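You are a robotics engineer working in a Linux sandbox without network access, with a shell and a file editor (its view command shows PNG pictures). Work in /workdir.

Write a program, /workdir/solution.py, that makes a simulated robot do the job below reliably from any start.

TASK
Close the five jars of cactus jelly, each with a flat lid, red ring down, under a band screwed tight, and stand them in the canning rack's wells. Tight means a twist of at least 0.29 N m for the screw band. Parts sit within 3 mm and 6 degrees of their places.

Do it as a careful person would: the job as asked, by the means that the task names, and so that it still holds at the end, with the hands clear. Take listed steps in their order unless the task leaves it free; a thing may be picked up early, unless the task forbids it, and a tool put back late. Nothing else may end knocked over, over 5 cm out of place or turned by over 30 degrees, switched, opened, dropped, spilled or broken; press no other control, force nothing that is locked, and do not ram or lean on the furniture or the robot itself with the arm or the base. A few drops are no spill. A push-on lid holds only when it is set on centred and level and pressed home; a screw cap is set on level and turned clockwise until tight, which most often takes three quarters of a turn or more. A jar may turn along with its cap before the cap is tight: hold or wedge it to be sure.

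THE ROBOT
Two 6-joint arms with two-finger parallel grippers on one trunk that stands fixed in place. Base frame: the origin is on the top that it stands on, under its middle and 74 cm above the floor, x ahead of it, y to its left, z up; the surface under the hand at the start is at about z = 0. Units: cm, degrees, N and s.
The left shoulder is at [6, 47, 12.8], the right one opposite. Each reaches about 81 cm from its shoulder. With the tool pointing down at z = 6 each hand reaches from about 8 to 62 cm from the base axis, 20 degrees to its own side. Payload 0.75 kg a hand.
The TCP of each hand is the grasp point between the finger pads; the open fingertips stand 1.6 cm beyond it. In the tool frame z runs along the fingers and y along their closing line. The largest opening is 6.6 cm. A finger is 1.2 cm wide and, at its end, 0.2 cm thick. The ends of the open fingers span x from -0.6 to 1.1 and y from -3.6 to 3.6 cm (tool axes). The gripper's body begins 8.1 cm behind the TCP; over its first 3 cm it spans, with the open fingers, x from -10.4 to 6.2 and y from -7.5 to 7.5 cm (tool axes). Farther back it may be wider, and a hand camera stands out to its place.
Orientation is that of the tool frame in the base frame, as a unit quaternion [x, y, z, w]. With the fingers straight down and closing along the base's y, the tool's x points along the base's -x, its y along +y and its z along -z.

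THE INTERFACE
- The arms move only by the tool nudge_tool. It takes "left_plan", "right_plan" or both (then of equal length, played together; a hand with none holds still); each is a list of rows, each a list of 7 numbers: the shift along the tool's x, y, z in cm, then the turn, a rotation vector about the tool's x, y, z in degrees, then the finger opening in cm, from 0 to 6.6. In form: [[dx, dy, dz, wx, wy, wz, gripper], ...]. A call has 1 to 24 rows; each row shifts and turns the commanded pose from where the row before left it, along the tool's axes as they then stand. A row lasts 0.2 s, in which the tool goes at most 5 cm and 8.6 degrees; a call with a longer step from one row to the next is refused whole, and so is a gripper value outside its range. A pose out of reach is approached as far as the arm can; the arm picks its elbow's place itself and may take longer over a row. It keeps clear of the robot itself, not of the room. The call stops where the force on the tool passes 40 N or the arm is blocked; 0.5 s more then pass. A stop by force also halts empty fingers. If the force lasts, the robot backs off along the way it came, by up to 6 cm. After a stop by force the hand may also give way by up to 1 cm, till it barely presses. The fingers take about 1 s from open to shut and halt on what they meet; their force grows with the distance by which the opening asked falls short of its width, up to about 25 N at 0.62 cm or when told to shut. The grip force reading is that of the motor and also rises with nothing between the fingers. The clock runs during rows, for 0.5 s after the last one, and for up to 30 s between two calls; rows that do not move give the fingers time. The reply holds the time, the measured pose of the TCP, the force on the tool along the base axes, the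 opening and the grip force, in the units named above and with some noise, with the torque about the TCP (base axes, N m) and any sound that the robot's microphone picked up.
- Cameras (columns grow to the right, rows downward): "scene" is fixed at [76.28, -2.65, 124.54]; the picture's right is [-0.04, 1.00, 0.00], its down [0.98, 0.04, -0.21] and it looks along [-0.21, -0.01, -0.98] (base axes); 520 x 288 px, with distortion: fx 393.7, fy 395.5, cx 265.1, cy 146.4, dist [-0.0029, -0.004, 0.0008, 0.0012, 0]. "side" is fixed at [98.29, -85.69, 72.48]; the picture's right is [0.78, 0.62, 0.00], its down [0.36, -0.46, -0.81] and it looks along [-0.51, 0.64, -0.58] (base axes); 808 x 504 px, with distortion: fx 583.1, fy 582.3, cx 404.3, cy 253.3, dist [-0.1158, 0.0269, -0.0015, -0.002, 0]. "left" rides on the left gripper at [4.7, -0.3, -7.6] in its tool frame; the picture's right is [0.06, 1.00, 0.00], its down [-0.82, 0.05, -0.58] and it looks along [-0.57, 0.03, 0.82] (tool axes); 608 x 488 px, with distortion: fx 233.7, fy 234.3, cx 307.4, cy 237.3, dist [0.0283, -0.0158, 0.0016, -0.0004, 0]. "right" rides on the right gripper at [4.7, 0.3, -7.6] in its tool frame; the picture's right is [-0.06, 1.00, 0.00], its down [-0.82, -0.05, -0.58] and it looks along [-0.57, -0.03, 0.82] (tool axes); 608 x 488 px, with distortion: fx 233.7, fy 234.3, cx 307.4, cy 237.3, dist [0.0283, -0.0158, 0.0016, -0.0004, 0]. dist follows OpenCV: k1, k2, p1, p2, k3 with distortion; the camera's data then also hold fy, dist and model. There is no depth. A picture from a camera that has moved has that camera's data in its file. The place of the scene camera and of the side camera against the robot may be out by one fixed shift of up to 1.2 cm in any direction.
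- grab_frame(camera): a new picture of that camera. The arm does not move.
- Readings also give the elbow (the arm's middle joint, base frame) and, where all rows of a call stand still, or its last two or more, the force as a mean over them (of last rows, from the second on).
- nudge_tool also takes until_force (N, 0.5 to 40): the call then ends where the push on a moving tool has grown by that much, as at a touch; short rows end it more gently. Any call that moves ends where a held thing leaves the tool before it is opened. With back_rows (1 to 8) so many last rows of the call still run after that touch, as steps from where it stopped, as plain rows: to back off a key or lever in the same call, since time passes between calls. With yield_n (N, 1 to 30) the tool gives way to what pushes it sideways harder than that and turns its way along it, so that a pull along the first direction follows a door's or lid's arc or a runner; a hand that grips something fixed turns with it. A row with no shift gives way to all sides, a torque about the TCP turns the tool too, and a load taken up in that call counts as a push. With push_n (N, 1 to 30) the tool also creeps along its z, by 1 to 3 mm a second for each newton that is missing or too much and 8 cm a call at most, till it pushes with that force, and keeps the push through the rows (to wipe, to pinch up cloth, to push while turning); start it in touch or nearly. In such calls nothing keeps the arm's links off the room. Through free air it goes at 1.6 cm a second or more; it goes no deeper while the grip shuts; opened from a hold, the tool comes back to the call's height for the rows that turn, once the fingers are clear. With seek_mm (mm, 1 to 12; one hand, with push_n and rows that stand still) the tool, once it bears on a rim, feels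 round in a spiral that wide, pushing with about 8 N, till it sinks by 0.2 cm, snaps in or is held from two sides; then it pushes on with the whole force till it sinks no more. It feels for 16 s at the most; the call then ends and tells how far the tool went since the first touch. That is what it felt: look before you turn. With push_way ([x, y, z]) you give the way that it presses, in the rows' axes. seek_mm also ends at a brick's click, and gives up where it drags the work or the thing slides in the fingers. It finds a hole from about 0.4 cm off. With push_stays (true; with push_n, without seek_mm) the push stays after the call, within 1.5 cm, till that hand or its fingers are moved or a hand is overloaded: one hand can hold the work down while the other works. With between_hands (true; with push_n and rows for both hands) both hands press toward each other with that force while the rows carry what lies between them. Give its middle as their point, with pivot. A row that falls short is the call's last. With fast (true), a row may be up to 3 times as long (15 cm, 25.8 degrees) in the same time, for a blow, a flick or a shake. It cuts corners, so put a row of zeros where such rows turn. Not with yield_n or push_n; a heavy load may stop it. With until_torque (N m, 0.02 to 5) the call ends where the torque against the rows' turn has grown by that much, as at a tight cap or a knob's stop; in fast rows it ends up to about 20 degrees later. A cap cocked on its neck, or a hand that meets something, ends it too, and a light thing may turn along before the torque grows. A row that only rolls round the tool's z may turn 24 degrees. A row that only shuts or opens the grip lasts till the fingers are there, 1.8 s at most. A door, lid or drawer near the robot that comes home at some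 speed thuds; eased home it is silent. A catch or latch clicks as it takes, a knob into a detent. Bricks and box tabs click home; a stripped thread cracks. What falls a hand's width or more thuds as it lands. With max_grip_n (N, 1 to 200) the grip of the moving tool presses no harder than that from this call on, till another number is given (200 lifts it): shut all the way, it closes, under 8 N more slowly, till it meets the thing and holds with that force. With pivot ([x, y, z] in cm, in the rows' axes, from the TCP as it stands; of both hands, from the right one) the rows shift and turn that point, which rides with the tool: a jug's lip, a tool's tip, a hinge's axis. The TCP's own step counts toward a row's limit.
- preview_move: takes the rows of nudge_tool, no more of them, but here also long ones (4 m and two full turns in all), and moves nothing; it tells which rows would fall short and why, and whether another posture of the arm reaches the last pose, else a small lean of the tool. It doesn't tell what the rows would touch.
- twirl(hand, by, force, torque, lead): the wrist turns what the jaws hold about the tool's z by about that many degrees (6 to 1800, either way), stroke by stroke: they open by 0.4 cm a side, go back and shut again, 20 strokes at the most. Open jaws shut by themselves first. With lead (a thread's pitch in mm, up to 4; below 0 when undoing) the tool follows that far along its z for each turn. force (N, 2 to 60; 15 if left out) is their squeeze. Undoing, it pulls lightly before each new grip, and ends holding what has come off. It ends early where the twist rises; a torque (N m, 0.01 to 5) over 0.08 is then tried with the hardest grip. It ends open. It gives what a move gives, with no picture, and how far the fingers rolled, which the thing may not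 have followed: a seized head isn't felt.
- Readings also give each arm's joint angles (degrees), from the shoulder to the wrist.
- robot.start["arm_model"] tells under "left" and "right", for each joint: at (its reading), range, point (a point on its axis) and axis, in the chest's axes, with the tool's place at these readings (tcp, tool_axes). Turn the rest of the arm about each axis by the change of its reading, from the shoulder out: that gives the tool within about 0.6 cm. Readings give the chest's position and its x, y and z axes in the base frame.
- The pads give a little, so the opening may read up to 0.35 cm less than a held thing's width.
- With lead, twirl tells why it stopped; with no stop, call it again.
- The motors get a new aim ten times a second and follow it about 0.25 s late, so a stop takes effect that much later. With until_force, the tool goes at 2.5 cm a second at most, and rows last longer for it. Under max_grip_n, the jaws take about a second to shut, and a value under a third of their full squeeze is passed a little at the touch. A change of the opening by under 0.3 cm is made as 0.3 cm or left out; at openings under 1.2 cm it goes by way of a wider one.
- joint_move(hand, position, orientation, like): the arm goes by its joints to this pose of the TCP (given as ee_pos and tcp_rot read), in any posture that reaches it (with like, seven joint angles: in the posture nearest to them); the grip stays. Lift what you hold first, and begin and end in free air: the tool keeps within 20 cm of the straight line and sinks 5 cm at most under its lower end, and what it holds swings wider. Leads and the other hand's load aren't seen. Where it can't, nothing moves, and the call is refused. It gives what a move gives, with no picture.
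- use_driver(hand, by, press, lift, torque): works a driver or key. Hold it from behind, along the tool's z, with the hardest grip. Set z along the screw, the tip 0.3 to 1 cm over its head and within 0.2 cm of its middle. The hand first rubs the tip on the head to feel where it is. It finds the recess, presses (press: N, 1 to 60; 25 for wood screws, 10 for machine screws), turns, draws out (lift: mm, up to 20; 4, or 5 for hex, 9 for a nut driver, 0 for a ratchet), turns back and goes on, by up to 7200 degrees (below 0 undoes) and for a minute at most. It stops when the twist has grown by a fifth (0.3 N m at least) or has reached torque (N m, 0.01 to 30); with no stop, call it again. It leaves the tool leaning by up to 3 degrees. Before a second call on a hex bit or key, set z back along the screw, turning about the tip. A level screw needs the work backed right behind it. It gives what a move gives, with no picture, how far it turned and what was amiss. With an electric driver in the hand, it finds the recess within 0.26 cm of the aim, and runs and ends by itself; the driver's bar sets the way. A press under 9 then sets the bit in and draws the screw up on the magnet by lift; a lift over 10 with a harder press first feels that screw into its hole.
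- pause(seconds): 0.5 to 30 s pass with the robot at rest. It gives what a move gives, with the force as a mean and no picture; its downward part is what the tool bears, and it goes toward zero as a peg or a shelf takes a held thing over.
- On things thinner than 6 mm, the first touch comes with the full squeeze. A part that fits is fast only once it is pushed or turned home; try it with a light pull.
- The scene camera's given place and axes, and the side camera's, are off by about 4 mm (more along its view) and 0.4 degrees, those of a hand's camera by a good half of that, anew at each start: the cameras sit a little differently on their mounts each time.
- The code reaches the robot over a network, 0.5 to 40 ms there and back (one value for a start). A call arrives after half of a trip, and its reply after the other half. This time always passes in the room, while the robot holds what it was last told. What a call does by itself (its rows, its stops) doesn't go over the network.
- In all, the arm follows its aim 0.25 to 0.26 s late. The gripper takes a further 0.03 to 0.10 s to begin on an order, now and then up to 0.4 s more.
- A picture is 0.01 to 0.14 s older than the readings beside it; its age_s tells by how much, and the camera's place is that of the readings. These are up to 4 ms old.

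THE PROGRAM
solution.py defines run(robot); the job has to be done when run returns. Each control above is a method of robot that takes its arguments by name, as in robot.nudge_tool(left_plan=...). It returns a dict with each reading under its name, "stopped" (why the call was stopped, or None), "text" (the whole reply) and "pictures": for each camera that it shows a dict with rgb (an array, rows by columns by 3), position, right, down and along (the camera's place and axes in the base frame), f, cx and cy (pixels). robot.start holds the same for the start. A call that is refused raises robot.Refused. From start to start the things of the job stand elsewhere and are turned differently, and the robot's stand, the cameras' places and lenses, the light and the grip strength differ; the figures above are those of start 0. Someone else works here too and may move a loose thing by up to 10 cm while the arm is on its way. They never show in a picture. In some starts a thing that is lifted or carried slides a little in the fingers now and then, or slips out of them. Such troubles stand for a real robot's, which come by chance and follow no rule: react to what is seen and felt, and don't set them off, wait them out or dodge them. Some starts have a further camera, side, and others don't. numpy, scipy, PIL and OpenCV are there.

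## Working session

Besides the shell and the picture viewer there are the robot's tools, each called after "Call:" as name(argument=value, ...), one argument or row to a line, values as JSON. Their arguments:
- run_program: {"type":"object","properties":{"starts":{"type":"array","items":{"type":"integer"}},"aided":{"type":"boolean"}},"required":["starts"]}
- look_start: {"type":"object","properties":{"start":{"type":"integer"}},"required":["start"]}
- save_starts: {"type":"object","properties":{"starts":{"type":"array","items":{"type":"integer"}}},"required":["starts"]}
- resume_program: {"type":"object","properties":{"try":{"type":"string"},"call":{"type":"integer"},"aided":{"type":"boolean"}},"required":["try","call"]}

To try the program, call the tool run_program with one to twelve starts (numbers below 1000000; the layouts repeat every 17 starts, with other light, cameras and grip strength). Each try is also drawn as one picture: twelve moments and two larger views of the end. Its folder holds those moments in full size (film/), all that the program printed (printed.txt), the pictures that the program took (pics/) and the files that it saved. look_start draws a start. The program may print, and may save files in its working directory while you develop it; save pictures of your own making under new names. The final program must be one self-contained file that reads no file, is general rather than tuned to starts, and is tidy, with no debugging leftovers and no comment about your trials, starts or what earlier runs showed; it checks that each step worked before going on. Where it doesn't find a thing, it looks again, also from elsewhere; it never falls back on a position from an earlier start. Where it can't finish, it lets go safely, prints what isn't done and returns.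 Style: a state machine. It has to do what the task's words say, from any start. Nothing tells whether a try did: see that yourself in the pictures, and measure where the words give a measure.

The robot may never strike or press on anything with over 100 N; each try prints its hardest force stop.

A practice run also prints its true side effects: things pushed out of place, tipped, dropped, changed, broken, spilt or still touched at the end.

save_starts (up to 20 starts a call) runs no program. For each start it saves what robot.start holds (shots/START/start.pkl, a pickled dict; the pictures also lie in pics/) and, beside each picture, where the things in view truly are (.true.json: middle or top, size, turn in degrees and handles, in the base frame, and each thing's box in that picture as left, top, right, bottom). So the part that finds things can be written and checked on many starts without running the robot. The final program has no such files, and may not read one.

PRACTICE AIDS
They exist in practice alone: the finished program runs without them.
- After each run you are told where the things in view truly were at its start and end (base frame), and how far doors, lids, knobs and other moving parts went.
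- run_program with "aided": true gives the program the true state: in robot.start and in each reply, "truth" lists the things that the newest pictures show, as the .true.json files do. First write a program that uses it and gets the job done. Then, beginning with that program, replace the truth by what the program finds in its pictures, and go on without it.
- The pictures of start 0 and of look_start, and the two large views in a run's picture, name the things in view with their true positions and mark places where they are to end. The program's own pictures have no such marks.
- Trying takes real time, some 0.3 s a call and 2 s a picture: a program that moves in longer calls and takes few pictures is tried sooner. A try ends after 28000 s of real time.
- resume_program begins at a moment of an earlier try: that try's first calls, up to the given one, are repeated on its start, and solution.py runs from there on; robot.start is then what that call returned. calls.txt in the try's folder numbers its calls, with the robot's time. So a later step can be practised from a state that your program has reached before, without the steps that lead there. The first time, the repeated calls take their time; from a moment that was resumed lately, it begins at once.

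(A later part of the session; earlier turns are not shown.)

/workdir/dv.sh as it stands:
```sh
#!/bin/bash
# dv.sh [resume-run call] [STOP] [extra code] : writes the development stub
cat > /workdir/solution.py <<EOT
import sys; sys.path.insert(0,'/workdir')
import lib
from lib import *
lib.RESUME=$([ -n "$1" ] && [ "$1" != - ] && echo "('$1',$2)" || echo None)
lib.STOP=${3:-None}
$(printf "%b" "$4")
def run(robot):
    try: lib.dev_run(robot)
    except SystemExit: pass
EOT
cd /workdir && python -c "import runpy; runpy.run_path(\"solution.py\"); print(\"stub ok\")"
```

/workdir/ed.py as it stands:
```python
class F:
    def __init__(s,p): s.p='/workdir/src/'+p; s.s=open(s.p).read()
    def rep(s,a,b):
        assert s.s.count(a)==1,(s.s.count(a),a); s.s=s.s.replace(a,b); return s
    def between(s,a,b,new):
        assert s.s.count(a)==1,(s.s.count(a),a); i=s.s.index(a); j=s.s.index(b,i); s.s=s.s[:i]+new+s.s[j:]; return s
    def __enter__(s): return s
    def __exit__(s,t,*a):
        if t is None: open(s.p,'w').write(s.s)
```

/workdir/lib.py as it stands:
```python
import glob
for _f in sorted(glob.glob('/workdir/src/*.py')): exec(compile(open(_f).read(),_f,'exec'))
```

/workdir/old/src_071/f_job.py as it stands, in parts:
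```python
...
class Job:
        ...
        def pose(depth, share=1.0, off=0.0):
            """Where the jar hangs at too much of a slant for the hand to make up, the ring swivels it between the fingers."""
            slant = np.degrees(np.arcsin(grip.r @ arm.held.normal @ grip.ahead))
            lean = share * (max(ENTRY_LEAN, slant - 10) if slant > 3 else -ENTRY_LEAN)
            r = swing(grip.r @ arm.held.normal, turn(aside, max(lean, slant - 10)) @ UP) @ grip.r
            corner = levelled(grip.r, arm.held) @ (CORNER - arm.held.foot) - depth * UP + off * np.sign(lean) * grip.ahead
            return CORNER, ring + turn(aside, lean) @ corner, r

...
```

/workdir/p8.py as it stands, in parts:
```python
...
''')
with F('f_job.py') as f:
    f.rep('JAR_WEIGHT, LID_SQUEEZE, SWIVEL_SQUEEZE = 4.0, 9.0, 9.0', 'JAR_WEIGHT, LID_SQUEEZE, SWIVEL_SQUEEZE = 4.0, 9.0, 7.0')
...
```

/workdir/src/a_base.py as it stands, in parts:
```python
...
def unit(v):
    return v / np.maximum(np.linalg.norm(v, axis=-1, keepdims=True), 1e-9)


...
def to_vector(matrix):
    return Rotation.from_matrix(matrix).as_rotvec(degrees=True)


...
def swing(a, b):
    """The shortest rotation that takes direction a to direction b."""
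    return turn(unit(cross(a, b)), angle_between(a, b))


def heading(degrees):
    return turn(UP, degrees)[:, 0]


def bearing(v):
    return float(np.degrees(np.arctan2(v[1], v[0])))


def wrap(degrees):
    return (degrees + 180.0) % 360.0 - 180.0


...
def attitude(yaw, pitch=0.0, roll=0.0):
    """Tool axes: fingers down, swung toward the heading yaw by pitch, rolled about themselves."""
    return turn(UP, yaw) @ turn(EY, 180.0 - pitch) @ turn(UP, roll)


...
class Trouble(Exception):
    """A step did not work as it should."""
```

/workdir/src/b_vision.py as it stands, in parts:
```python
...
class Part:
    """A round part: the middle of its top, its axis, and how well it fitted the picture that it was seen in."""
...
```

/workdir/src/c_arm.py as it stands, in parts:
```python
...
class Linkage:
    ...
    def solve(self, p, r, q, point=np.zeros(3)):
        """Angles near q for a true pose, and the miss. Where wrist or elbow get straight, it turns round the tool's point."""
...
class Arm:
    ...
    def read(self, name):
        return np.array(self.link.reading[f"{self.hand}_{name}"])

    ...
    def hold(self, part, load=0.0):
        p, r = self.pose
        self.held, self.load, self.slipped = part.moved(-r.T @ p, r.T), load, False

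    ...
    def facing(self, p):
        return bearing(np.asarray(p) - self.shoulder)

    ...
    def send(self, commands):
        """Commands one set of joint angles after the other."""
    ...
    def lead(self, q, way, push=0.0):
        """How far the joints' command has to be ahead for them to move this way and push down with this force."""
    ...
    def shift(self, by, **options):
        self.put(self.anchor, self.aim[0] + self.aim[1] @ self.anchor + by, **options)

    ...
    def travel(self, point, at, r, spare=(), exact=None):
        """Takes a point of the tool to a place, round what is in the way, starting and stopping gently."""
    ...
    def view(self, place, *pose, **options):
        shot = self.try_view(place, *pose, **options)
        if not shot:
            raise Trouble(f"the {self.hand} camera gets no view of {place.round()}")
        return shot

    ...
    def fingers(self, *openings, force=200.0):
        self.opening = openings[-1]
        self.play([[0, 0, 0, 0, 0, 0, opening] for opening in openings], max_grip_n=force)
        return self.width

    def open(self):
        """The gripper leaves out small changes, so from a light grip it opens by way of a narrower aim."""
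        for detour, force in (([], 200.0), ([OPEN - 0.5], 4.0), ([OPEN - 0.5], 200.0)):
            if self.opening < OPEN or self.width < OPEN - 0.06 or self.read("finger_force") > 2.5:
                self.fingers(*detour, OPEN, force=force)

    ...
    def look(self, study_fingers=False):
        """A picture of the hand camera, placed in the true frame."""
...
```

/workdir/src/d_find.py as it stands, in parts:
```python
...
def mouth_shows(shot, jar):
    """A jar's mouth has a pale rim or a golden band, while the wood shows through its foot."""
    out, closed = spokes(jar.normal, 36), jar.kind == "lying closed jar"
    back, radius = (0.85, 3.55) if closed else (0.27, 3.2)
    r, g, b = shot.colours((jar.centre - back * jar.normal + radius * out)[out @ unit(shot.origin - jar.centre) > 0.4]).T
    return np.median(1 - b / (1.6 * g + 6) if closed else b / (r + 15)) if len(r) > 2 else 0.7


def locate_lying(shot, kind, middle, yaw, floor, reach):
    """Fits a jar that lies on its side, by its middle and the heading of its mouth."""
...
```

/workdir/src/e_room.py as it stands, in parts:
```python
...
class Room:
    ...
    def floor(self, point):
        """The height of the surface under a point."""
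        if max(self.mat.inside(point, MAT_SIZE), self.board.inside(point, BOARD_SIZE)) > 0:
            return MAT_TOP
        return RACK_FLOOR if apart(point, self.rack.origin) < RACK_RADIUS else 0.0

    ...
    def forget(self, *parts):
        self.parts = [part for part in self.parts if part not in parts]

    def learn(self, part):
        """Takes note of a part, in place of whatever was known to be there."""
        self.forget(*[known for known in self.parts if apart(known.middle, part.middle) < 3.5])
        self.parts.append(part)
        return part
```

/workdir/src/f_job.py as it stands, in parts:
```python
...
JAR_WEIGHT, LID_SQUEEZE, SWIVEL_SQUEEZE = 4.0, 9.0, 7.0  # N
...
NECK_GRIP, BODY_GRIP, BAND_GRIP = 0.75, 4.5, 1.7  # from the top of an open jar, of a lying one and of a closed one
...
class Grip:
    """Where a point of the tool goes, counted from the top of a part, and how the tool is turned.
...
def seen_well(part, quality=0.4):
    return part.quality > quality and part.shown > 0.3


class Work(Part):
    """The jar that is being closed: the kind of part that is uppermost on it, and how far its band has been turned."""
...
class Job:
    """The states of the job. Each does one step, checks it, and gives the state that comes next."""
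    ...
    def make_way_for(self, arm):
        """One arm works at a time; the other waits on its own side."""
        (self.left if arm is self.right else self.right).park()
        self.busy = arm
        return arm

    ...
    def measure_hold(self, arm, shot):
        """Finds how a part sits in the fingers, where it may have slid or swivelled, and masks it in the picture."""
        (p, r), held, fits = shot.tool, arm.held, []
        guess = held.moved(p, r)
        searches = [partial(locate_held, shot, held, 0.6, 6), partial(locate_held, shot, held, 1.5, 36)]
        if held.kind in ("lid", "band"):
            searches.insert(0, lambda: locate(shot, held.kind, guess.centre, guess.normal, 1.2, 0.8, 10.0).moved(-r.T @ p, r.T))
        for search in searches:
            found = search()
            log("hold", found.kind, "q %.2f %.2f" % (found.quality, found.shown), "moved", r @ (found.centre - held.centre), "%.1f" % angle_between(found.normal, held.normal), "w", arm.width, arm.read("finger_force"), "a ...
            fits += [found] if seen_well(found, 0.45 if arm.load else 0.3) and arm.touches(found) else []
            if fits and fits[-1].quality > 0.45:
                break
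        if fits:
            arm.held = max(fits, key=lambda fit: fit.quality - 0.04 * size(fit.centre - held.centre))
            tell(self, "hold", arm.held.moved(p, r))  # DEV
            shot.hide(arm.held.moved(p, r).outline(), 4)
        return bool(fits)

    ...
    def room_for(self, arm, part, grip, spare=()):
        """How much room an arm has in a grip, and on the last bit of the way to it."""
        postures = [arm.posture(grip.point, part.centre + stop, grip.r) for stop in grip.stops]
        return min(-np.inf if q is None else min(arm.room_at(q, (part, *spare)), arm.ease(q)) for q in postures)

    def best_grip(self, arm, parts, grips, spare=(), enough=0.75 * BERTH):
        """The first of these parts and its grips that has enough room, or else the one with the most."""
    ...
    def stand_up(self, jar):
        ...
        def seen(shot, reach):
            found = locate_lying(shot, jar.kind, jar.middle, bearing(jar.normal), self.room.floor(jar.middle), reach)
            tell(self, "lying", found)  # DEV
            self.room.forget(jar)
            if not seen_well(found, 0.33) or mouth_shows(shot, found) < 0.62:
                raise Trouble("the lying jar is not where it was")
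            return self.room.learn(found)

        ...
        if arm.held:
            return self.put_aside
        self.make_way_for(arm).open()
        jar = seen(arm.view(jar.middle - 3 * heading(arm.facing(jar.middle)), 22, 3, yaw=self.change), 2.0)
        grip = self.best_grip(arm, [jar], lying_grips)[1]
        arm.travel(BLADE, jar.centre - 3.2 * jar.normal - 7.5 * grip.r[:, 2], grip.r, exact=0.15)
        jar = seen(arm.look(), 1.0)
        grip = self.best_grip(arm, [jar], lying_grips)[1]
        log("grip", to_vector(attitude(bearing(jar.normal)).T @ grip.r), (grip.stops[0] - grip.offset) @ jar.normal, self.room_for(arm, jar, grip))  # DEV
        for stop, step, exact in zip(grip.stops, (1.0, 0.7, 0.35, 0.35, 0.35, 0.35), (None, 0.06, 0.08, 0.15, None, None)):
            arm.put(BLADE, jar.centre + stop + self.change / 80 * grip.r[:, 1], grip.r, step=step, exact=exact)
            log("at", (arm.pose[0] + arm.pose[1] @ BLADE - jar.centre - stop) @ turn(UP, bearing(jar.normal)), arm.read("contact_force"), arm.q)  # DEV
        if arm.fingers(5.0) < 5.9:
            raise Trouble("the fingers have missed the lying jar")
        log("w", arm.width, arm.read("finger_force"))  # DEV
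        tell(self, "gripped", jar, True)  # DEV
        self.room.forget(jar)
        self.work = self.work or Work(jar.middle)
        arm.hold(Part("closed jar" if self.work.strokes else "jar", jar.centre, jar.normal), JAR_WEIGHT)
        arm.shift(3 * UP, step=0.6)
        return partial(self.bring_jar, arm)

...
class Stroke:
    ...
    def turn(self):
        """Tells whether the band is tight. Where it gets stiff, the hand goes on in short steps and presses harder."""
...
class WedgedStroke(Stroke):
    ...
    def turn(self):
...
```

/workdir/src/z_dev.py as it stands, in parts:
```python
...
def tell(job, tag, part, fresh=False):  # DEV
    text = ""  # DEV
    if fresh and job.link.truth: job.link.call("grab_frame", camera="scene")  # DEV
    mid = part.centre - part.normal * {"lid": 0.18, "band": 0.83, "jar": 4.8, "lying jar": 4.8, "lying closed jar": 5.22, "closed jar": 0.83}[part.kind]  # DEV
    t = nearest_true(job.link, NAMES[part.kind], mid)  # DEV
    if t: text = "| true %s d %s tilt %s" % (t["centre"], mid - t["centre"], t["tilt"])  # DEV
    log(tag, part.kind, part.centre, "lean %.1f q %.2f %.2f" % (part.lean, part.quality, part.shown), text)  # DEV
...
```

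Call:
run_program(
  starts=[0,4,7,11,15],
  aided=true,
)

```text
start 0: the program ran to its end; ended at 172 s after 91 calls; force stops 0; side effects: none; picture: runs/088_start0/film.png
truly, at the start (base frame, cm): canning rack middle [45.5, -4.0, 1.9], turned 92.0 degrees; jelly jar middle [60.8, -47.2, 5.8], turned -63.0 degrees; flat lid middle [59.2, 17.0, 2.4], turned 89.0 degrees; jelly jar middle [55.9, -27.6, 5.8], turned 163.0 degrees; flat lid middle [59.3, 27.4, 2.4], turned 89.0 degrees; jelly jar middle [45.8, -31.3, 5.8], turned 0.0 degrees; flat lid middle [59.4, 37.8, 2.4], turned 89.0 degrees; jelly jar middle [32.1, -56.2, 3.4], turned 2.0 degrees; flat lid middle [59.5, 48.2, 2.4], turned 89.0 degrees; jelly jar middle [35.0, -34.8, 5.8], turned -8.0 degrees; flat lid middle [48.2, 22.3, 2.4], turned 89.0 degrees; screw band middle [37.2, 17.2, 1.8], turned 89.0 degrees; screw band middle [35.6, 28.2, 1.8], turned -80.0 degrees; screw band middle [37.4, 38.0, 1.8], turned 89.0 degrees; screw band middle [32.9, 51.1, 1.5], turned 91.0 degrees; screw band middle [48.4, 44.2, 1.8], turned 45.0 degrees
truly, at the end (base frame, cm): canning rack middle [45.5, -4.0, 1.9], turned 92.0 degrees; jelly jar middle [60.8, -47.2, 5.8], turned -63.0 degrees; flat lid middle [59.2, 17.0, 2.4], turned 89.0 degrees; jelly jar middle [55.9, -27.6, 5.8], turned 163.0 degrees; flat lid middle [59.3, 27.4, 2.4], turned 89.0 degrees; jelly jar middle [45.8, -31.3, 5.8], turned 0.0 degrees; flat lid middle [59.4, 37.8, 2.4], turned 89.0 degrees; jelly jar middle [49.8, -42.6, 5.8], turned -153.0 degrees; flat lid middle [59.5, 48.2, 2.4], turned 89.0 degrees; jelly jar middle [35.0, -34.8, 5.8], turned -8.0 degrees; flat lid middle [48.2, 22.3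, 2.4], turned 89.0 degrees; screw band middle [37.2, 17.2, 1.8], turned 89.0 degrees; screw band middle [35.6, 28.2, 1.8], turned -80.0 degrees; screw band middle [37.4, 38.0, 1.8], turned 89.0 degrees; screw band middle [32.9, 51.1, 1.5], turned 91.0 degrees; screw band middle [48.4, 44.2, 1.8], turned 45.0 degrees

start 4: the program ran to its end; ended at 118 s after 59 calls; force stops 0; side effects: none; picture: runs/088_start4/film.png
truly, at the start (base frame, cm): canning rack middle [48.2, -8.7, 1.9], turned 89.0 degrees; jelly jar middle [50.2, -28.9, 5.8], turned -85.0 degrees; flat lid middle [62.1, 10.5, 2.4], turned 88.0 degrees; jelly jar middle [43.3, -47.5, 5.8], turned -151.0 degrees; flat lid middle [62.5, 20.8, 2.4], turned 88.0 degrees; jelly jar middle [67.0, -29.1, 5.8], turned -114.0 degrees; flat lid middle [63.0, 31.2, 2.4], turned 88.0 degrees; jelly jar middle [64.4, -62.7, 3.4], turned 6.0 degrees; flat lid middle [63.4, 41.6, 2.4], turned 88.0 degrees; jelly jar middle [40.5, -29.8, 5.8], turned -89.0 degrees; flat lid middle [51.3, 16.1, 2.4], turned 88.0 degrees; screw band middle [40.1, 11.4, 1.8], turned 88.0 degrees; screw band middle [42.7, 20.8, 1.8], turned 170.0 degrees; screw band middle [41.0, 32.1, 1.8], turned 88.0 degrees; screw band middle [38.7, 43.9, 1.8], turned -144.0 degrees; screw band middle [52.4, 47.4, 1.6], turned -34.0 degrees
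truly, at the end (base frame, cm): canning rack middle [48.2, -8.7, 1.9], turned 89.0 degrees; jelly jar middle [50.2, -28.9, 5.8], turned -85.0 degrees; flat lid middle [62.1, 10.5, 2.4], turned 88.0 degrees; jelly jar middle [43.3, -47.5, 5.8], turned -151.0 degrees; flat lid middle [62.5, 20.8, 2.4], turned 88.0 degrees; jelly jar middle [67.0, -29.1, 5.8], turned -114.0 degrees; flat lid middle [63.0, 31.2, 2.4], turned 88.0 degrees; jelly jar middle [64.4, -62.7, 3.4], turned 6.0 degrees; flat lid middle [63.4, 41.6, 2.4], turned 88.0 degrees; jelly jar middle [40.5, -29.8, 5.8], turned -89.0 degrees; flat lid middle [51.3, 16.1, 2.4], turned 88.0 degrees; screw band middle [40.1, 11.4, 1.8], turned 88.0 degrees; screw band middle [42.7, 20.8, 1.8], turned 170.0 degrees; screw band middle [41.0, 32.1, 1.8], turned 88.0 degrees; screw band middle [38.7, 43.9, 1.8], turned -144.0 degrees; screw band middle [52.4, 47.4, 1.6], turned -34.0 degrees
59 Trouble: the lying jar is not where it was

start 7: the program ran to its end; ended at 156 s after 79 calls; force stops 0; side effects: cj jar4 is still touched; picture: runs/088_start7/film.png
truly, at the start (base frame, cm): canning rack middle [49.3, -11.5, 1.9], turned 84.0 degrees; jelly jar middle [52.9, -35.5, 5.8], turned 135.0 degrees; flat lid middle [62.4, 11.2, 2.4], turned 88.0 degrees; jelly jar middle [67.9, -33.0, 5.8], turned -100.0 degrees; flat lid middle [62.7, 21.6, 2.4], turned 88.0 degrees; jelly jar middle [51.3, -53.7, 5.8], turned 16.0 degrees; flat lid middle [63.0, 32.0, 2.4], turned 88.0 degrees; jelly jar middle [42.1, -47.2, 5.8], turned 172.0 degrees; flat lid middle [63.3, 42.4, 2.4], turned 88.0 degrees; jelly jar middle [28.3, -37.9, 3.4], turned 91.0 degrees; flat lid middle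 [51.6, 16.7, 2.4], turned 88.0 degrees; screw band middle [39.5, 34.6, 1.8], turned 151.0 degrees; screw band middle [40.3, 13.5, 1.8], turned 47.0 degrees; screw band middle [50.6, 26.4, 1.8], turned 11.0 degrees; screw band middle [51.4, 47.2, 1.8], turned -169.0 degrees; screw band middle [52.2, 37.5, 1.8], turned 88.0 degrees
truly, at the end (base frame, cm): canning rack middle [49.3, -11.5, 1.9], turned 84.0 degrees; jelly jar middle [52.9, -35.5, 5.8], turned 135.0 degrees; flat lid middle [62.4, 11.2, 2.4], turned 88.0 degrees; jelly jar middle [67.9, -33.0, 5.8], turned -100.0 degrees; flat lid middle [62.7, 21.6, 2.4], turned 88.0 degrees; jelly jar middle [51.3, -53.7, 5.8], turned 16.0 degrees; flat lid middle [63.0, 32.0, 2.4], turned 88.0 degrees; jelly jar middle [42.1, -47.2, 5.8], turned 172.0 degrees; flat lid middle [63.3, 42.4, 2.4], turned 88.0 degrees; jelly jar middle [20.7, -38.8, 3.4], turned -127.0 degrees; flat lid middle [51.6, 16.7, 2.4], turned 88.0 degrees; screw band middle [39.5, 34.6, 1.8], turned 151.0 degrees; screw band middle [40.3, 13.5, 1.8], turned 47.0 degrees; screw band middle [50.6, 26.4, 1.8], turned 11.0 degrees; screw band middle [51.4, 47.2, 1.8], turned -169.0 degrees; screw band middle [52.2, 37.5, 1.8], turned 88.0 degrees
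79 Trouble: the fingers have missed the lying jar

start 11: the program ran to its end; ended at 212 s after 110 calls; force stops 0; side effects: none; picture: runs/088_start11/film.png
truly, at the start (base frame, cm): canning rack middle [53.7, -10.9, 1.9], turned 87.0 degrees; jelly jar middle [64.4, -48.0, 5.8], turned 137.0 degrees; flat lid middle [65.1, 10.1, 2.4], turned 91.0 degrees; jelly jar middle [59.3, -36.6, 5.8], turned 138.0 degrees; flat lid middle [65.0, 20.5, 2.4], turned 91.0 degrees; jelly jar middle [51.9, -53.3, 5.8], turned -60.0 degrees; flat lid middle [64.9, 30.9, 2.4], turned 91.0 degrees; jelly jar middle [27.3, -53.0, 3.4], turned 97.0 degrees; flat lid middle [64.7, 41.3, 2.4], turned 91.0 degrees; jelly jar middle [41.9, -37.3, 5.8], turned 129.0 degrees; flat lid middle [54.0, 15.2, 2.4], turned 91.0 degrees; screw band middle [43.1, 9.8, 1.8], turned 91.0 degrees; screw band middle [43.0, 20.2, 1.8], turned 91.0 degrees; screw band middle [42.9, 30.6, 1.8], turned 91.0 degrees; screw band middle [39.1, 45.8, 1.5], turned -143.0 degrees; screw band middle [52.1, 43.3, 1.8], turned -2.0 degrees
truly, at the end (base frame, cm): canning rack middle [53.7, -10.9, 1.9], turned 87.0 degrees; jelly jar middle [64.4, -48.0, 5.8], turned 137.0 degrees; flat lid middle [65.1, 10.1, 2.4], turned 91.0 degrees; jelly jar middle [59.3, -36.6, 5.8], turned 138.0 degrees; flat lid middle [65.0, 20.5, 2.4], turned 91.0 degrees; jelly jar middle [51.9, -53.3, 5.8], turned -60.0 degrees; flat lid middle [64.9, 30.9, 2.4], turned 91.0 degrees; jelly jar middle [41.0, -48.2, 5.8], turned -96.0 degrees; flat lid middle [64.7, 41.3, 2.4], turned 91.0 degrees; jelly jar middle [41.9, -37.3, 5.8], turned 129.0 degrees; flat lid middle [54.0, 15.2, 2.4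], turned 91.0 degrees; screw band middle [43.1, 9.8, 1.8], turned 91.0 degrees; screw band middle [43.0, 20.2, 1.8], turned 91.0 degrees; screw band middle [42.9, 30.6, 1.8], turned 91.0 degrees; screw band middle [39.1, 45.8, 1.5], turned -143.0 degrees; screw band middle [52.1, 43.3, 1.8], turned -2.0 degrees

start 15: the program ran to its end; ended at 160 s after 85 calls; force stops 0; side effects: cj jar4 broken; picture: runs/088_start15/film.png
truly, at the start (base frame, cm): canning rack middle [47.9, -4.5, 1.9], turned 91.0 degrees; jelly jar middle [31.8, -34.9, 5.8], turned 115.0 degrees; flat lid middle [60.5, 16.0, 2.4], turned 92.0 degrees; jelly jar middle [47.0, -23.3, 5.8], turned -22.0 degrees; flat lid middle [60.1, 26.4, 2.4], turned 92.0 degrees; jelly jar middle [56.6, -48.6, 5.8], turned -134.0 degrees; flat lid middle [59.6, 36.8, 2.4], turned 92.0 degrees; jelly jar middle [44.9, -58.4, 3.4], turned -177.0 degrees; flat lid middle [59.2, 47.2, 2.4], turned 92.0 degrees; jelly jar middle [33.1, -58.5, 3.4], turned 1.0 degrees; flat lid middle [49.3, 20.7, 2.4], turned 92.0 degrees; screw band middle [38.5, 15.0, 1.8], turned 92.0 degrees; screw band middle [38.1, 25.4, 1.8], turned 92.0 degrees; screw band middle [37.8, 38.3, 1.8], turned 86.0 degrees; screw band middle [30.8, 51.1, 1.4], turned -2.0 degrees; screw band middle [41.9, 49.5, 1.8], turned 66.0 degrees
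truly, at the end (base frame, cm): canning rack middle [47.9, -4.5, 1.9], turned 91.0 degrees; jelly jar middle [31.8, -34.9, 5.8], turned 115.0 degrees; flat lid middle [60.5, 16.0, 2.4], turned 92.0 degrees; jelly jar middle [47.0, -23.3, 5.8], turned -22.0 degrees; flat lid middle [60.1, 26.4, 2.4], turned 92.0 degrees; jelly jar middle [56.6, -48.6, 5.8], turned -134.0 degrees; flat lid middle [59.6, 36.8, 2.4], turned 92.0 degrees; jelly jar middle [44.9, -58.4, 3.4], turned -177.0 degrees; flat lid middle [59.2, 47.2, 2.4], turned 92.0 degrees; jelly jar middle [1284.0, -1790.3, -6072.0], turned 93.0 degrees; flat lid middle [49.3, 20.7, 2.4], turned 92.0 degrees; screw band middle [38.5, 15.0, 1.8], turned 92.0 degrees; screw band middle [38.1, 25.4, 1.8], turned 92.0 degrees; screw band middle [37.8, 38.3, 1.8], turned 86.0 degrees; screw band middle [30.8, 51.1, 1.4], turned -2.0 degrees; screw band middle [41.9, 49.5, 1.8], turned 66.0 degrees
85 Trouble: stopped in row 1 (right hand): the held thing left the tool
```

```bash
cd /workdir; for s in 0 4 7 11 15; do echo "--- $s"; awk '/== stand_up/{p=1} p' runs/088_start$s/log.txt | cut -c1-200; done
```

```text
--- 0
56 == stand_up t 111 real 120
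58 lying lying jar [ 32.31 -61.26   3.4 ] lean 90.0 q 0.53 1.00 | true [32.1, -56.2, 3.4] d [ 0.16 -0.26 -0.  ] tilt 90
61 lying lying jar [ 32.45 -61.26   3.4 ] lean 90.0 q 0.41 1.00 | true [32.1, -56.2, 3.4] d [ 0.21 -0.26  0.  ] tilt 90
61 grip [ 0. -6.  0.] -6.794729223876243 5.034049922134393
62 at [-0.06  0.18  0.09] [ 6.3 -1.3  0.4] [ -4.41 -12.17 129.61  -4.24  62.21  85.36]
65 at [-0.05 -0.01 -0.03] [-0.3  0.7 -4.5] [ -4.63  -7.3  133.82  -4.61  53.93  85.84]
67 at [-0.01 -0.04 -0.01] [-5.2 -0.8  0. ] [ -4.72  -1.97 136.8   -5.53  45.73  87.45]
69 at [-0.01  0.08  0.05] [ 0.2 -0.4 -1.2] [-11.87  -1.01 135.44  -5.52  45.37  80.28]
70 at [-0.13  0.17 -0.09] [-5.8  2.6  0.6] [-18.46   0.84 133.42  -5.24  45.01  73.48]
71 at [0.06 0.13 0.16] [ 1.3 -0.1 -5.3] [-18.93  -1.45 132.99  -4.84  46.92  72.46]
72 w 6.51 24.9
73 gripped lying jar [ 32.45 -61.26   3.4 ] lean 90.0 q 0.41 1.00 | true [32.2, -56.4, 3.4] d [ 0.11 -0.06  0.  ] tilt 90
74 == bring_jar t 139 real 146
79 slanted jar [ 55.43 -38.88  12.69] lean 39.7 q 0.00 0.00 | true [52.8, -40.4, 9.1] d [ 0.14 -0.27 -0.11] tilt 39
82 swivel [0.13 0.1  0.12] [ 7.7 -1.4 -0.5] 6.51 7.4
83 swivel jar [ 49.76 -42.85  10.6 ] lean 0.0 q 0.00 0.00 | true [51.8, -41.1, 6.6] d [-2.04 -1.75 -0.8 ] tilt 28
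84 swivel [0.02 0.04 0.18] [ 4.7 -1.3  0.1] 6.48 6.2
85 swivel jar [ 49.76 -42.85  10.6 ] lean 0.0 q 0.00 0.00 | true [50.5, -42.0, 6.3] d [-0.74 -0.85 -0.5 ] tilt 11
86 swivel [0.35 0.29 0.33] [6.  0.7 5.6] 6.39 7.1
87 swivel jar [ 49.76 -42.85  10.6 ] lean 0.0 q 0.00 0.00 | true [49.7, -42.6, 5.8] d [ 0.06 -0.25  0.  ] tilt 1
91 upright jar [ 49.76 -42.85  10.6 ] lean 0.0 q 0.00 0.00 | true [49.8, -42.6, 5.8] d [-0.04 -0.25  0.  ] tilt 0
91 == next_step t 172 real 190
--- 4
54 == stand_up t 109 real 118
56 lying lying jar [ 64.71 -67.3    3.4 ] lean 90.0 q 0.71 1.00 | true [64.4, -62.7, 3.4] d [-0.23  0.17 -0.  ] tilt 90
59 lying lying jar [ 64.84 -67.45   3.4 ] lean 90.0 q 0.50 1.00 | true [64.4, -62.7, 3.4] d [-0.08  0.02  0.  ] tilt 90
59 Trouble: the lying jar is not where it was
--- 7
58 == stand_up t 118 real 125
60 lying lying jar [ 23.35 -38.59   3.4 ] lean 90.0 q 0.55 1.00 | true [28.3, -37.9, 3.4] d [-0.15 -0.63 -0.  ] tilt 90
60   ! little room right 0.46
64 lying lying jar [ 23.3  -38.13   3.4 ] lean 90.0 q 0.46 0.92 | true [28.3, -37.9, 3.4] d [-0.2  -0.13  0.  ] tilt 90
64   ! little room right 0.54
64 grip [-18.47 -32.69   5.47] -7.551827818706938 0.5447818819863662
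65 at [ 0.07 -0.01 -0.06] [-6.5 -1.9  0.2] [  23.01   18.8    98.38    0.36   97.32 -156.77]
68 at [ 0.   -0.01 -0.04] [-0.9  0.5 -3.4] [  21.43   21.96  101.78   -0.77   91.08 -157.92]
74 at [ 0.   -0.01 -0.04] [ 0.1  1.1 -4.6] [  20.06   24.57  103.77   -1.28   86.55 -158.58]
76 at [-0.06  0.04 -0.03] [ 5.2  1.7 -0.4] [  21.84   19.33  112.72   -0.22   82.66 -157.18]
77 at [0.04 0.11 0.  ] [ 7.7  1.4 -2.3] [  24.05   14.03  121.32    1.12   79.16 -155.01]
78 at [-0.1  -0.12  0.16] [-3.5 -3.3 -2.5] [  24.59   13.97  120.44    1.21   80.37 -154.99]
79 Trouble: the fingers have missed the lying jar
--- 11
69 == stand_up t 134 real 145
72 lying lying jar [ 22.77 -53.82   3.4 ] lean 90.0 q 0.62 1.00 | true [27.3, -53.0, 3.4] d [ 0.23 -0.19 -0.  ] tilt 90
75 lying lying jar [ 22.63 -53.69   3.4 ] lean 90.0 q 0.54 1.00 | true [27.3, -53.0, 3.4] d [ 0.09 -0.06  0.  ] tilt 90
75 grip [4.  3.  0.1] -6.484245419970225 1.6766084981787146
76 at [-0.17  0.11  0.31] [-5.   0.7 -0.7] [-16.99 -10.42 127.53   8.11  61.5  152.34]
80 at [ 0.03 -0.   -0.03] [ 0.5  0.3 -4.1] [-16.2   -5.74 132.27   8.35  52.67 151.92]
84 at [ 0.02 -0.05 -0.  ] [-2.9  2.4  1.6] [-15.68  -0.89 134.9    9.13  45.53 151.53]
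86 at [ 0.08 -0.05  0.07] [ 2.1  1.  -4.4] [-19.07  -6.01 140.9    9.92  44.94 147.04]
87 at [ 0.15 -0.01 -0.14] [ 6.1 -0.7 -1.9] [-22.87 -11.01 146.83   9.82  44.08 143.81]
88 at [-0.08  0.05 -0.  ] [-0.2  1.  -5. ] [-23.1  -12.18 145.55   9.92  46.63 143.92]
89 w 6.4 26.7
90 gripped lying jar [ 22.63 -53.69   3.4 ] lean 90.0 q 0.54 1.00 | true [27.4, -53.2, 3.4] d [-0.01  0.14  0.  ] tilt 90
91 == bring_jar t 171 real 178
98 slanted jar [ 45.37 -46.68  13.41] lean 30.7 q 0.00 0.00 | true [42.9, -47.8, 9.2] d [ 0.28 -0.    0.08] tilt 31
101 swivel [0.07 0.32 0.03] [ 5.9 -1.8 -4.1] 6.43 8.4
102 swivel jar [ 40.31 -49.09  10.6 ] lean 0.0 q 0.00 0.00 | true [41.8, -48.0, 6.5] d [-1.49 -1.09 -0.7 ] tilt 20
103 swivel [0.07 0.49 0.12] [ 3.2 -1.8 -2.4] 6.43 8.1
104 swivel jar [ 40.31 -49.09  10.6 ] lean 0.0 q 0.00 0.00 | true [40.9, -48.4, 6.2] d [-0.59 -0.69 -0.4 ] tilt 9
105 swivel [0.23 0.75 0.18] [0.2 1.1 7.6] 6.43 7.8
106 swivel jar [ 40.31 -49.09  10.6 ] lean 0.0 q 0.00 0.00 | true [40.1, -48.5, 5.8] d [ 0.21 -0.59  0.  ] tilt 0
110 upright jar [ 40.31 -49.09  10.6 ] lean 0.0 q 0.00 0.00 | true [41.0, -48.2, 5.8] d [-0.69 -0.89  0.  ] tilt 0
110 == next_step t 212 real 237
--- 15
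56 == stand_up t 112 real 115
58 lying lying jar [ 33.92 -62.77   3.4 ] lean 90.0 q 0.58 1.00 | true [33.1, -58.5, 3.4] d [ 0.74  0.53 -0.  ] tilt 90
61 lying lying jar [ 33.77 -62.87   3.4 ] lean 90.0 q 0.45 1.00 | true [33.1, -58.5, 3.4] d [0.71 0.43 0.  ] tilt 90
61 grip [ 0. -6. -0.] -6.794729223876244 2.415758756924951
62 at [0.16 0.1  0.25] [ 6.1 -2.3  0.5] [ -7.02 -10.1  127.2   -8.56  61.35  91.48]
68 at [-0.06 -0.04 -0.02] [-3.9  2.1  0.8] [ -6.8   -4.81 131.08  -8.83  53.54  92.06]
70 at [-0.06 -0.03 -0.03] [-0.4  1.6 -3.2] [ -7.02   0.53 133.8   -9.31  45.71  93.4 ]
72 at [-0.01  0.05  0.01] [ 1.7 -0.1 -0.4] [-13.72   1.14 132.92  -9.92  44.6   87.38]
73 at [-0.29  0.06 -0.01] [-4.3  4.5  0.1] [-20.11   2.5  131.16  -8.97  44.19  80.11]
74 at [ 0.1  -0.23 -0.07] [ 1.5  0.9 -6.9] [-20.56   1.06 130.51  -9.59  46.68  79.6 ]
75 w 6.53 30.8
76 gripped lying jar [ 33.77 -62.87   3.4 ] lean 90.0 q 0.45 1.00 | true [33.7, -63.3, 3.9] d [ 0.11  5.23 -0.5 ] tilt 98
77 == bring_jar t 143 real 144
83 slanted jar [ 67.15 -34.26  12.19] lean 46.1 q 0.00 0.00 | true [67.4, -34.7, 11.3] d [-3.58  1.36 -2.44] tilt 85
85   ! stop 85 ['right_ee_pos: [64.64, -33.6, 6.8]', 'right_contact_force: [2.2, 2.5, -0.4]', 'right_gripper_width: 5.1', 'right_elbow: [25.68, -39.3, 34.9]', "right joints allow a turn about the tool
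85 Trouble: stopped in row 1 (right hand): the held thing left the tool
```

```bash
cd /workdir && python - <<'E'
from ed import F
with F('f_job.py') as f:
    f.rep('if not seen_well(found, 0.33) or mouth_shows(shot, found) < 0.62:','if not seen_well(found, 0.33) or reach > 1 and mouth_shows(shot, found) < mouth_shows(shot, Part(jar.kind, found.foot, -found.normal)):')
E
cat > e21.py <<'E'
import lib, e12
from lib import *
def top_grips(jar):
    for bank, pitch in itertools.product((0, 4, -4, 8, -8, 13, -13, 19, -19), (6,-3,15)):
        r, up = (turn(jar.normal, bank) @ v for v in (attitude(bearing(jar.normal), pitch), UP))
        yield Grip(BLADE, -BODY_GRIP * jar.normal, r, ((0,6.6),(0,3.6),(0,0)), up)
def stand_up(self, jar):
    def seen(shot, reach):
        found = locate_lying(shot, jar.kind, jar.middle, bearing(jar.normal), self.room.floor(jar.middle), reach)
        tell(self, "lying", found); self.room.forget(jar)
        log('mouth',mouth_shows(shot, found), mouth_shows(shot, Part(jar.kind, found.foot, -found.normal)))
        return self.room.learn(found)
    arm = self.right
    self.make_way_for(arm).open()
    jar = seen(arm.view(jar.middle - 3 * heading(arm.facing(jar.middle)), 22, 3, yaw=self.change), 2.0)
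    grip = self.best_grip(arm, [jar], top_grips)[1]
    arm.travel(BLADE, jar.centre - 3.2 * jar.normal - 7.5 * grip.r[:, 2], grip.r, exact=0.15)
    jar = seen(arm.look(), 1.0)
    grip = self.best_grip(arm, [jar], top_grips)[1]
    up=unit(grip.stops[0]-grip.offset); at=jar.centre+grip.offset
    arm.put(BLADE, at+3.6*up, grip.r, step=0.7, exact=0.08)
    arm.put(BLADE, at+2.8*up, grip.r, step=0.3, learn=False)
    q=arm.model.solve(at-grip.r@BLADE,grip.r,arm.q,BLADE)[0]
    for push in (0,0,6,12,18,24,30):
        arm.send([q+arm.lead(q,np.array([0,1,1,0,0,0])*np.sign(q-arm.q),push)]*2)
        e=(arm.pose[0] + arm.pose[1] @ BLADE - at) @ turn(UP, bearing(jar.normal))
        log("push",push, e, arm.read("contact_force"), arm.width, arm.read("finger_force"))
        tell(self, "   ", jar, True)
        if e[2]<0.7: break
    arm.put(BLADE, at, grip.r, step=0.3, learn=False)
    log("at",(arm.pose[0] + arm.pose[1] @ BLADE - at) @ turn(UP, bearing(jar.normal)), arm.read("contact_force"))
    if e[2]>1.2: raise Trouble('stuck')
    arm.fingers(5.0)
    log("w", arm.width, arm.read("finger_force"))
    tell(self, "gripped", jar, True)
    self.room.forget(jar)
    self.work = self.work or Work(jar.middle)
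    arm.hold(Part("jar", jar.centre, jar.normal), JAR_WEIGHT)
    arm.shift(3 * UP, step=0.6)
    return partial(self.bring_jar, arm)
lib.Job.stand_up=stand_up
E
./dv.sh - - "lambda job,name: name in ('take_jar','take_lid','take_band')" "lib.HALT=True\nimport e21"
```

```text
stub ok
```

Call:
run_program(
  starts=[0,4,7,11,15],
  aided=true,
)

```text
start 0: the program ran to its end; ended at 126 s after 66 calls; force stops 1, the hardest at 50 N; side effects: cj jar3 is still touched; picture: runs/089_start0/film.png
truly, at the start (base frame, cm): canning rack middle [45.5, -4.0, 1.9], turned 92.0 degrees; jelly jar middle [60.8, -47.2, 5.8], turned -63.0 degrees; flat lid middle [59.2, 17.0, 2.4], turned 89.0 degrees; jelly jar middle [55.9, -27.6, 5.8], turned 163.0 degrees; flat lid middle [59.3, 27.4, 2.4], turned 89.0 degrees; jelly jar middle [45.8, -31.3, 5.8], turned 0.0 degrees; flat lid middle [59.4, 37.8, 2.4], turned 89.0 degrees; jelly jar middle [32.1, -56.2, 3.4], turned 2.0 degrees; flat lid middle [59.5, 48.2, 2.4], turned 89.0 degrees; jelly jar middle [35.0, -34.8, 5.8], turned -8.0 degrees; flat lid middle [48.2, 22.3, 2.4], turned 89.0 degrees; screw band middle [37.2, 17.2, 1.8], turned 89.0 degrees; screw band middle [35.6, 28.2, 1.8], turned -80.0 degrees; screw band middle [37.4, 38.0, 1.8], turned 89.0 degrees; screw band middle [32.9, 51.1, 1.5], turned 91.0 degrees; screw band middle [48.4, 44.2, 1.8], turned 45.0 degrees
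truly, at the end (base frame, cm): canning rack middle [45.5, -4.0, 1.9], turned 92.0 degrees; jelly jar middle [60.8, -47.2, 5.8], turned -63.0 degrees; flat lid middle [59.2, 17.0, 2.4], turned 89.0 degrees; jelly jar middle [55.9, -27.6, 5.8], turned 163.0 degrees; flat lid middle [59.3, 27.4, 2.4], turned 89.0 degrees; jelly jar middle [45.8, -31.3, 5.8], turned 0.0 degrees; flat lid middle [59.4, 37.8, 2.4], turned 89.0 degrees; jelly jar middle [32.1, -56.2, 3.4], turned 2.0 degrees; flat lid middle [59.5, 48.2, 2.4], turned 89.0 degrees; jelly jar middle [35.0, -34.8, 5.8], turned -8.0 degrees; flat lid middle [48.2, 22.3, 2.4], turned 89.0 degrees; screw band middle [37.2, 17.2, 1.8], turned 89.0 degrees; screw band middle [35.6, 28.2, 1.8], turned -80.0 degrees; screw band middle [37.4, 38.0, 1.8], turned 89.0 degrees; screw band middle [32.9, 51.1, 1.5], turned 91.0 degrees; screw band middle [48.4, 44.2, 1.8], turned 45.0 degrees
66 Trouble: stopped in row 2 (right hand): the force on the tool passed its limit at 50 N (the readings are from after the stop)

start 4: the program ran to its end; ended at 133 s after 78 calls; force stops 1, the hardest at 40 N; side effects: cj jar3 is still touched; picture: runs/089_start4/film.png
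truly, at the start (base frame, cm): canning rack middle [48.2, -8.7, 1.9], turned 89.0 degrees; jelly jar middle [50.2, -28.9, 5.8], turned -85.0 degrees; flat lid middle [62.1, 10.5, 2.4], turned 88.0 degrees; jelly jar middle [43.3, -47.5, 5.8], turned -151.0 degrees; flat lid middle [62.5, 20.8, 2.4], turned 88.0 degrees; jelly jar middle [67.0, -29.1, 5.8], turned -114.0 degrees; flat lid middle [63.0, 31.2, 2.4], turned 88.0 degrees; jelly jar middle [64.4, -62.7, 3.4], turned 6.0 degrees; flat lid middle [63.4, 41.6, 2.4], turned 88.0 degrees; jelly jar middle [40.5, -29.8, 5.8], turned -89.0 degrees; flat lid middle [51.3, 16.1, 2.4], turned 88.0 degrees; screw band middle [40.1, 11.4, 1.8], turned 88.0 degrees; screw band middle [42.7, 20.8, 1.8], turned 170.0 degrees; screw band middle [41.0, 32.1, 1.8], turned 88.0 degrees; screw band middle [38.7, 43.9, 1.8], turned -144.0 degrees; screw band middle [52.4, 47.4, 1.6], turned -34.0 degrees
truly, at the end (base frame, cm): canning rack middle [48.2, -8.7, 1.9], turned 89.0 degrees; jelly jar middle [50.2, -28.9, 5.8], turned -85.0 degrees; flat lid middle [62.1, 10.5, 2.4], turned 88.0 degrees; jelly jar middle [43.3, -47.5, 5.8], turned -151.0 degrees; flat lid middle [62.5, 20.8, 2.4], turned 88.0 degrees; jelly jar middle [67.0, -29.1, 5.8], turned -114.0 degrees; flat lid middle [63.0, 31.2, 2.4], turned 88.0 degrees; jelly jar middle [65.2, -62.9, 3.4], turned 6.0 degrees; flat lid middle [63.4, 41.6, 2.4], turned 88.0 degrees; jelly jar middle [40.5, -29.8, 5.8], turned -89.0 degrees; flat lid middle [51.3, 16.1, 2.4], turned 88.0 degrees; screw band middle [40.1, 11.4, 1.8], turned 88.0 degrees; screw band middle [42.7, 20.8, 1.8], turned 170.0 degrees; screw band middle [41.0, 32.1, 1.8], turned 88.0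 degrees; screw band middle [38.7, 43.9, 1.8], turned -144.0 degrees; screw band middle [52.4, 47.4, 1.6], turned -34.0 degrees
78 Trouble: stopped in row 2 (right hand): the force on the tool passed its limit at 40 N (the readings are from after the stop)

start 7: the program ran to its end; ended at 140 s after 72 calls; force stops 1, the hardest at 49 N; side effects: cj jar4 is still touched; picture: runs/089_start7/film.png
truly, at the start (base frame, cm): canning rack middle [49.3, -11.5, 1.9], turned 84.0 degrees; jelly jar middle [52.9, -35.5, 5.8], turned 135.0 degrees; flat lid middle [62.4, 11.2, 2.4], turned 88.0 degrees; jelly jar middle [67.9, -33.0, 5.8], turned -100.0 degrees; flat lid middle [62.7, 21.6, 2.4], turned 88.0 degrees; jelly jar middle [51.3, -53.7, 5.8], turned 16.0 degrees; flat lid middle [63.0, 32.0, 2.4], turned 88.0 degrees; jelly jar middle [42.1, -47.2, 5.8], turned 172.0 degrees; flat lid middle [63.3, 42.4, 2.4], turned 88.0 degrees; jelly jar middle [28.3, -37.9, 3.4], turned 91.0 degrees; flat lid middle [51.6, 16.7, 2.4], turned 88.0 degrees; screw band middle [39.5, 34.6, 1.8], turned 151.0 degrees; screw band middle [40.3, 13.5, 1.8], turned 47.0 degrees; screw band middle [50.6, 26.4, 1.8], turned 11.0 degrees; screw band middle [51.4, 47.2, 1.8], turned -169.0 degrees; screw band middle [52.2, 37.5, 1.8], turned 88.0 degrees
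truly, at the end (base frame, cm): canning rack middle [49.3, -11.5, 1.9], turned 84.0 degrees; jelly jar middle [52.9, -35.5, 5.8], turned 135.0 degrees; flat lid middle [62.4, 11.2, 2.4], turned 88.0 degrees; jelly jar middle [67.9, -33.0, 5.8], turned -100.0 degrees; flat lid middle [62.7, 21.6, 2.4], turned 88.0 degrees; jelly jar middle [51.3, -53.7, 5.8], turned 16.0 degrees; flat lid middle [63.0, 32.0, 2.4], turned 88.0 degrees; jelly jar middle [42.1, -47.2, 5.8], turned 172.0 degrees; flat lid middle [63.3, 42.4, 2.4], turned 88.0 degrees; jelly jar middle [28.4, -38.0, 3.4], turned 91.0 degrees; flat lid middle [51.6, 16.7, 2.4], turned 88.0 degrees; screw band middle [39.5, 34.6, 1.8], turned 151.0 degrees; screw band middle [40.3, 13.5, 1.8], turned 47.0 degrees; screw band middle [50.6, 26.4, 1.8], turned 11.0 degrees; screw band middle [51.4, 47.2, 1.8], turned -169.0 degrees; screw band middle [52.2, 37.5, 1.8], turned 88.0 degrees
72 Trouble: stopped in row 2 (right hand): the force on the tool passed its limit at 49 N (the readings are from after the stop)

start 11: the program ran to its end; ended at 157 s after 83 calls; force stops 1, the hardest at 49 N; side effects: cj jar3 is still touched; picture: runs/089_start11/film.png
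truly, at the start (base frame, cm): canning rack middle [53.7, -10.9, 1.9], turned 87.0 degrees; jelly jar middle [64.4, -48.0, 5.8], turned 137.0 degrees; flat lid middle [65.1, 10.1, 2.4], turned 91.0 degrees; jelly jar middle [59.3, -36.6, 5.8], turned 138.0 degrees; flat lid middle [65.0, 20.5, 2.4], turned 91.0 degrees; jelly jar middle [51.9, -53.3, 5.8], turned -60.0 degrees; flat lid middle [64.9, 30.9, 2.4], turned 91.0 degrees; jelly jar middle [27.3, -53.0, 3.4], turned 97.0 degrees; flat lid middle [64.7, 41.3, 2.4], turned 91.0 degrees; jelly jar middle [41.9, -37.3, 5.8], turned 129.0 degrees; flat lid middle [54.0, 15.2, 2.4], turned 91.0 degrees; screw band middle [43.1, 9.8, 1.8], turned 91.0 degrees; screw band middle [43.0, 20.2, 1.8], turned 91.0 degrees; screw band middle [42.9, 30.6, 1.8], turned 91.0 degrees; screw band middle [39.1, 45.8, 1.5], turned -143.0 degrees; screw band middle [52.1, 43.3, 1.8], turned -2.0 degrees
truly, at the end (base frame, cm): canning rack middle [53.7, -10.9, 1.9], turned 87.0 degrees; jelly jar middle [64.4, -48.0, 5.8], turned 137.0 degrees; flat lid middle [65.1, 10.1, 2.4], turned 91.0 degrees; jelly jar middle [59.3, -36.6, 5.8], turned 138.0 degrees; flat lid middle [65.0, 20.5, 2.4], turned 91.0 degrees; jelly jar middle [51.9, -53.3, 5.8], turned -60.0 degrees; flat lid middle [64.9, 30.9, 2.4], turned 91.0 degrees; jelly jar middle [27.4, -53.1, 3.4], turned 97.0 degrees; flat lid middle [64.7, 41.3, 2.4], turned 91.0 degrees; jelly jar middle [41.9, -37.3, 5.8], turned 129.0 degrees; flat lid middle [54.0, 15.2, 2.4], turned 91.0 degrees; screw band middle [43.1, 9.8, 1.8], turned 91.0 degrees; screw band middle [43.0, 20.2, 1.8], turned 91.0 degrees; screw band middle [42.9, 30.6, 1.8], turned 91.0 degrees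; screw band middle [39.1, 45.8, 1.5], turned -143.0 degrees; screw band middle [52.1, 43.3, 1.8], turned -2.0 degrees
83 Trouble: stopped in row 2 (right hand): the force on the tool passed its limit at 49 N (the readings are from after the stop)

start 15: the program ran to its end; ended at 126 s after 65 calls; force stops 1, the hardest at 56 N; side effects: cj jar4 is still touched; picture: runs/089_start15/film.png
truly, at the start (base frame, cm): canning rack middle [47.9, -4.5, 1.9], turned 91.0 degrees; jelly jar middle [31.8, -34.9, 5.8], turned 115.0 degrees; flat lid middle [60.5, 16.0, 2.4], turned 92.0 degrees; jelly jar middle [47.0, -23.3, 5.8], turned -22.0 degrees; flat lid middle [60.1, 26.4, 2.4], turned 92.0 degrees; jelly jar middle [56.6, -48.6, 5.8], turned -134.0 degrees; flat lid middle [59.6, 36.8, 2.4], turned 92.0 degrees; jelly jar middle [44.9, -58.4, 3.4], turned -177.0 degrees; flat lid middle [59.2, 47.2, 2.4], turned 92.0 degrees; jelly jar middle [33.1, -58.5, 3.4], turned 1.0 degrees; flat lid middle [49.3, 20.7, 2.4], turned 92.0 degrees; screw band middle [38.5, 15.0, 1.8], turned 92.0 degrees; screw band middle [38.1, 25.4, 1.8], turned 92.0 degrees; screw band middle [37.8, 38.3, 1.8], turned 86.0 degrees; screw band middle [30.8, 51.1, 1.4], turned -2.0 degrees; screw band middle [41.9, 49.5, 1.8], turned 66.0 degrees
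truly, at the end (base frame, cm): canning rack middle [47.9, -4.5, 1.9], turned 91.0 degrees; jelly jar middle [31.8, -34.9, 5.8], turned 115.0 degrees; flat lid middle [60.5, 16.0, 2.4], turned 92.0 degrees; jelly jar middle [47.0, -23.3, 5.8], turned -22.0 degrees; flat lid middle [60.1, 26.4, 2.4], turned 92.0 degrees; jelly jar middle [56.6, -48.6, 5.8], turned -134.0 degrees; flat lid middle [59.6, 36.8, 2.4], turned 92.0 degrees; jelly jar middle [44.9, -58.4, 3.4], turned -177.0 degrees; flat lid middle [59.2, 47.2, 2.4], turned 92.0 degrees; jelly jar middle [33.2, -58.5, 3.4], turned 1.0 degrees; flat lid middle [49.3, 20.7, 2.4], turned 92.0 degrees; screw band middle [38.5, 15.0, 1.8], turned 92.0 degrees; screw band middle [38.1, 25.4, 1.8], turned 92.0 degrees; screw band middle [37.8, 38.3, 1.8], turned 86.0 degrees; screw band middle [30.8, 51.1, 1.4], turned -2.0 degrees; screw band middle [41.9, 49.5, 1.8], turned 66.0 degrees
65 Trouble: stopped in row 2 (right hand): the force on the tool passed its limit at 56 N (the readings are from after the stop)
```

```bash
cd /workdir; for s in 0 4 7 11 15; do echo "--- $s"; awk '/== stand_up/{p=1} p' runs/089_start$s/log.txt | grep "mouth\|push" | cut -c1-160; done
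```

```text
--- 0
58 mouth 0.90674037 0.58083886
62 mouth 0.91262895 0.5767368
--- 4
56 mouth 0.8286687 0.51447237
60 mouth 0.8298965 0.50479126
68 push 0 [0.32 0.21 2.21] [-3.2  0.4 18.8] 6.62 0.1
70 push 0 [0.32 0.24 2.19] [-3.4  0.4 19.1] 6.62 0.4
72 push 6 [0.33 0.26 2.15] [-1.6 -0.4 23.2] 6.62 0.4
74 push 12 [0.34 0.27 2.12] [ 0.7 -1.1 27.7] 6.62 0.7
76 push 18 [0.34 0.25 2.03] [-7.8  1.1 28.2] 6.62 0.6
--- 7
60 mouth 0.8738176 0.5793361
67 mouth 0.8371494 0.44472116
--- 11
72 mouth 0.8581027 0.56380004
76 mouth 0.823405 0.48658735
--- 15
58 mouth 0.770938 0.41444477
61 mouth 0.73582435 0.4613018
```

```bash
cd /workdir && python - <<'E'
from ed import F
with F('f_job.py') as f:
    f.between('''        arm.travel(BLADE, jar.centre - 3.2 * jar.normal''','''        if arm.fingers(5.0) < 5.9:
            raise Trouble("the fingers have missed the lying''','''        log("grip", to_vector(attitude(bearing(jar.normal)).T @ grip.r), (grip.stops[0] - grip.offset) @ jar.normal, self.room_for(arm, jar, grip))  # DEV
        arm.travel(BLADE, jar.centre + grip.stops[0], grip.r, exact=0.12)
        before = jar  # DEV
        jar = seen(arm.look(), 1.0)
        log("moved", (jar.middle - before.middle) @ turn(UP, bearing(jar.normal)), wrap(bearing(jar.normal) - bearing(before.normal)))  # DEV
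        spin = swing(grip.ahead, jar.normal)
        for stop, step, exact in zip(grip.stops[1:], (0.7, 0.35, 0.35, 0.35, 0.35), (0.06, 0.06, 0.12, None, None)):
            arm.put(BLADE, jar.centre + stop, grip.r, step=step, exact=exact)
            log("at", (arm.pose[0] + arm.pose[1] @ BLADE - jar.centre - stop) @ turn(UP, bearing(jar.normal)), arm.read("contact_force"), arm.q)  # DEV
            found = locate_lying(arm.look(), jar.kind, jar.middle, bearing(jar.normal), self.room.floor(jar.middle), 1.0)  # DEV
            log("    sees", (found.middle - jar.middle) @ turn(UP, bearing(jar.normal)), "%.1f q %.2f %.2f" % (wrap(bearing(found.normal) - bearing(jar.normal)), found.quality, found.shown))  # DEV
            tell(self, "    ", jar)  # DEV
''')
E
./dv.sh - - "lambda job,name: name in ('take_jar','take_lid','take_band')" "lib.HALT=True\nimport e12"
```

```text
stub ok
```

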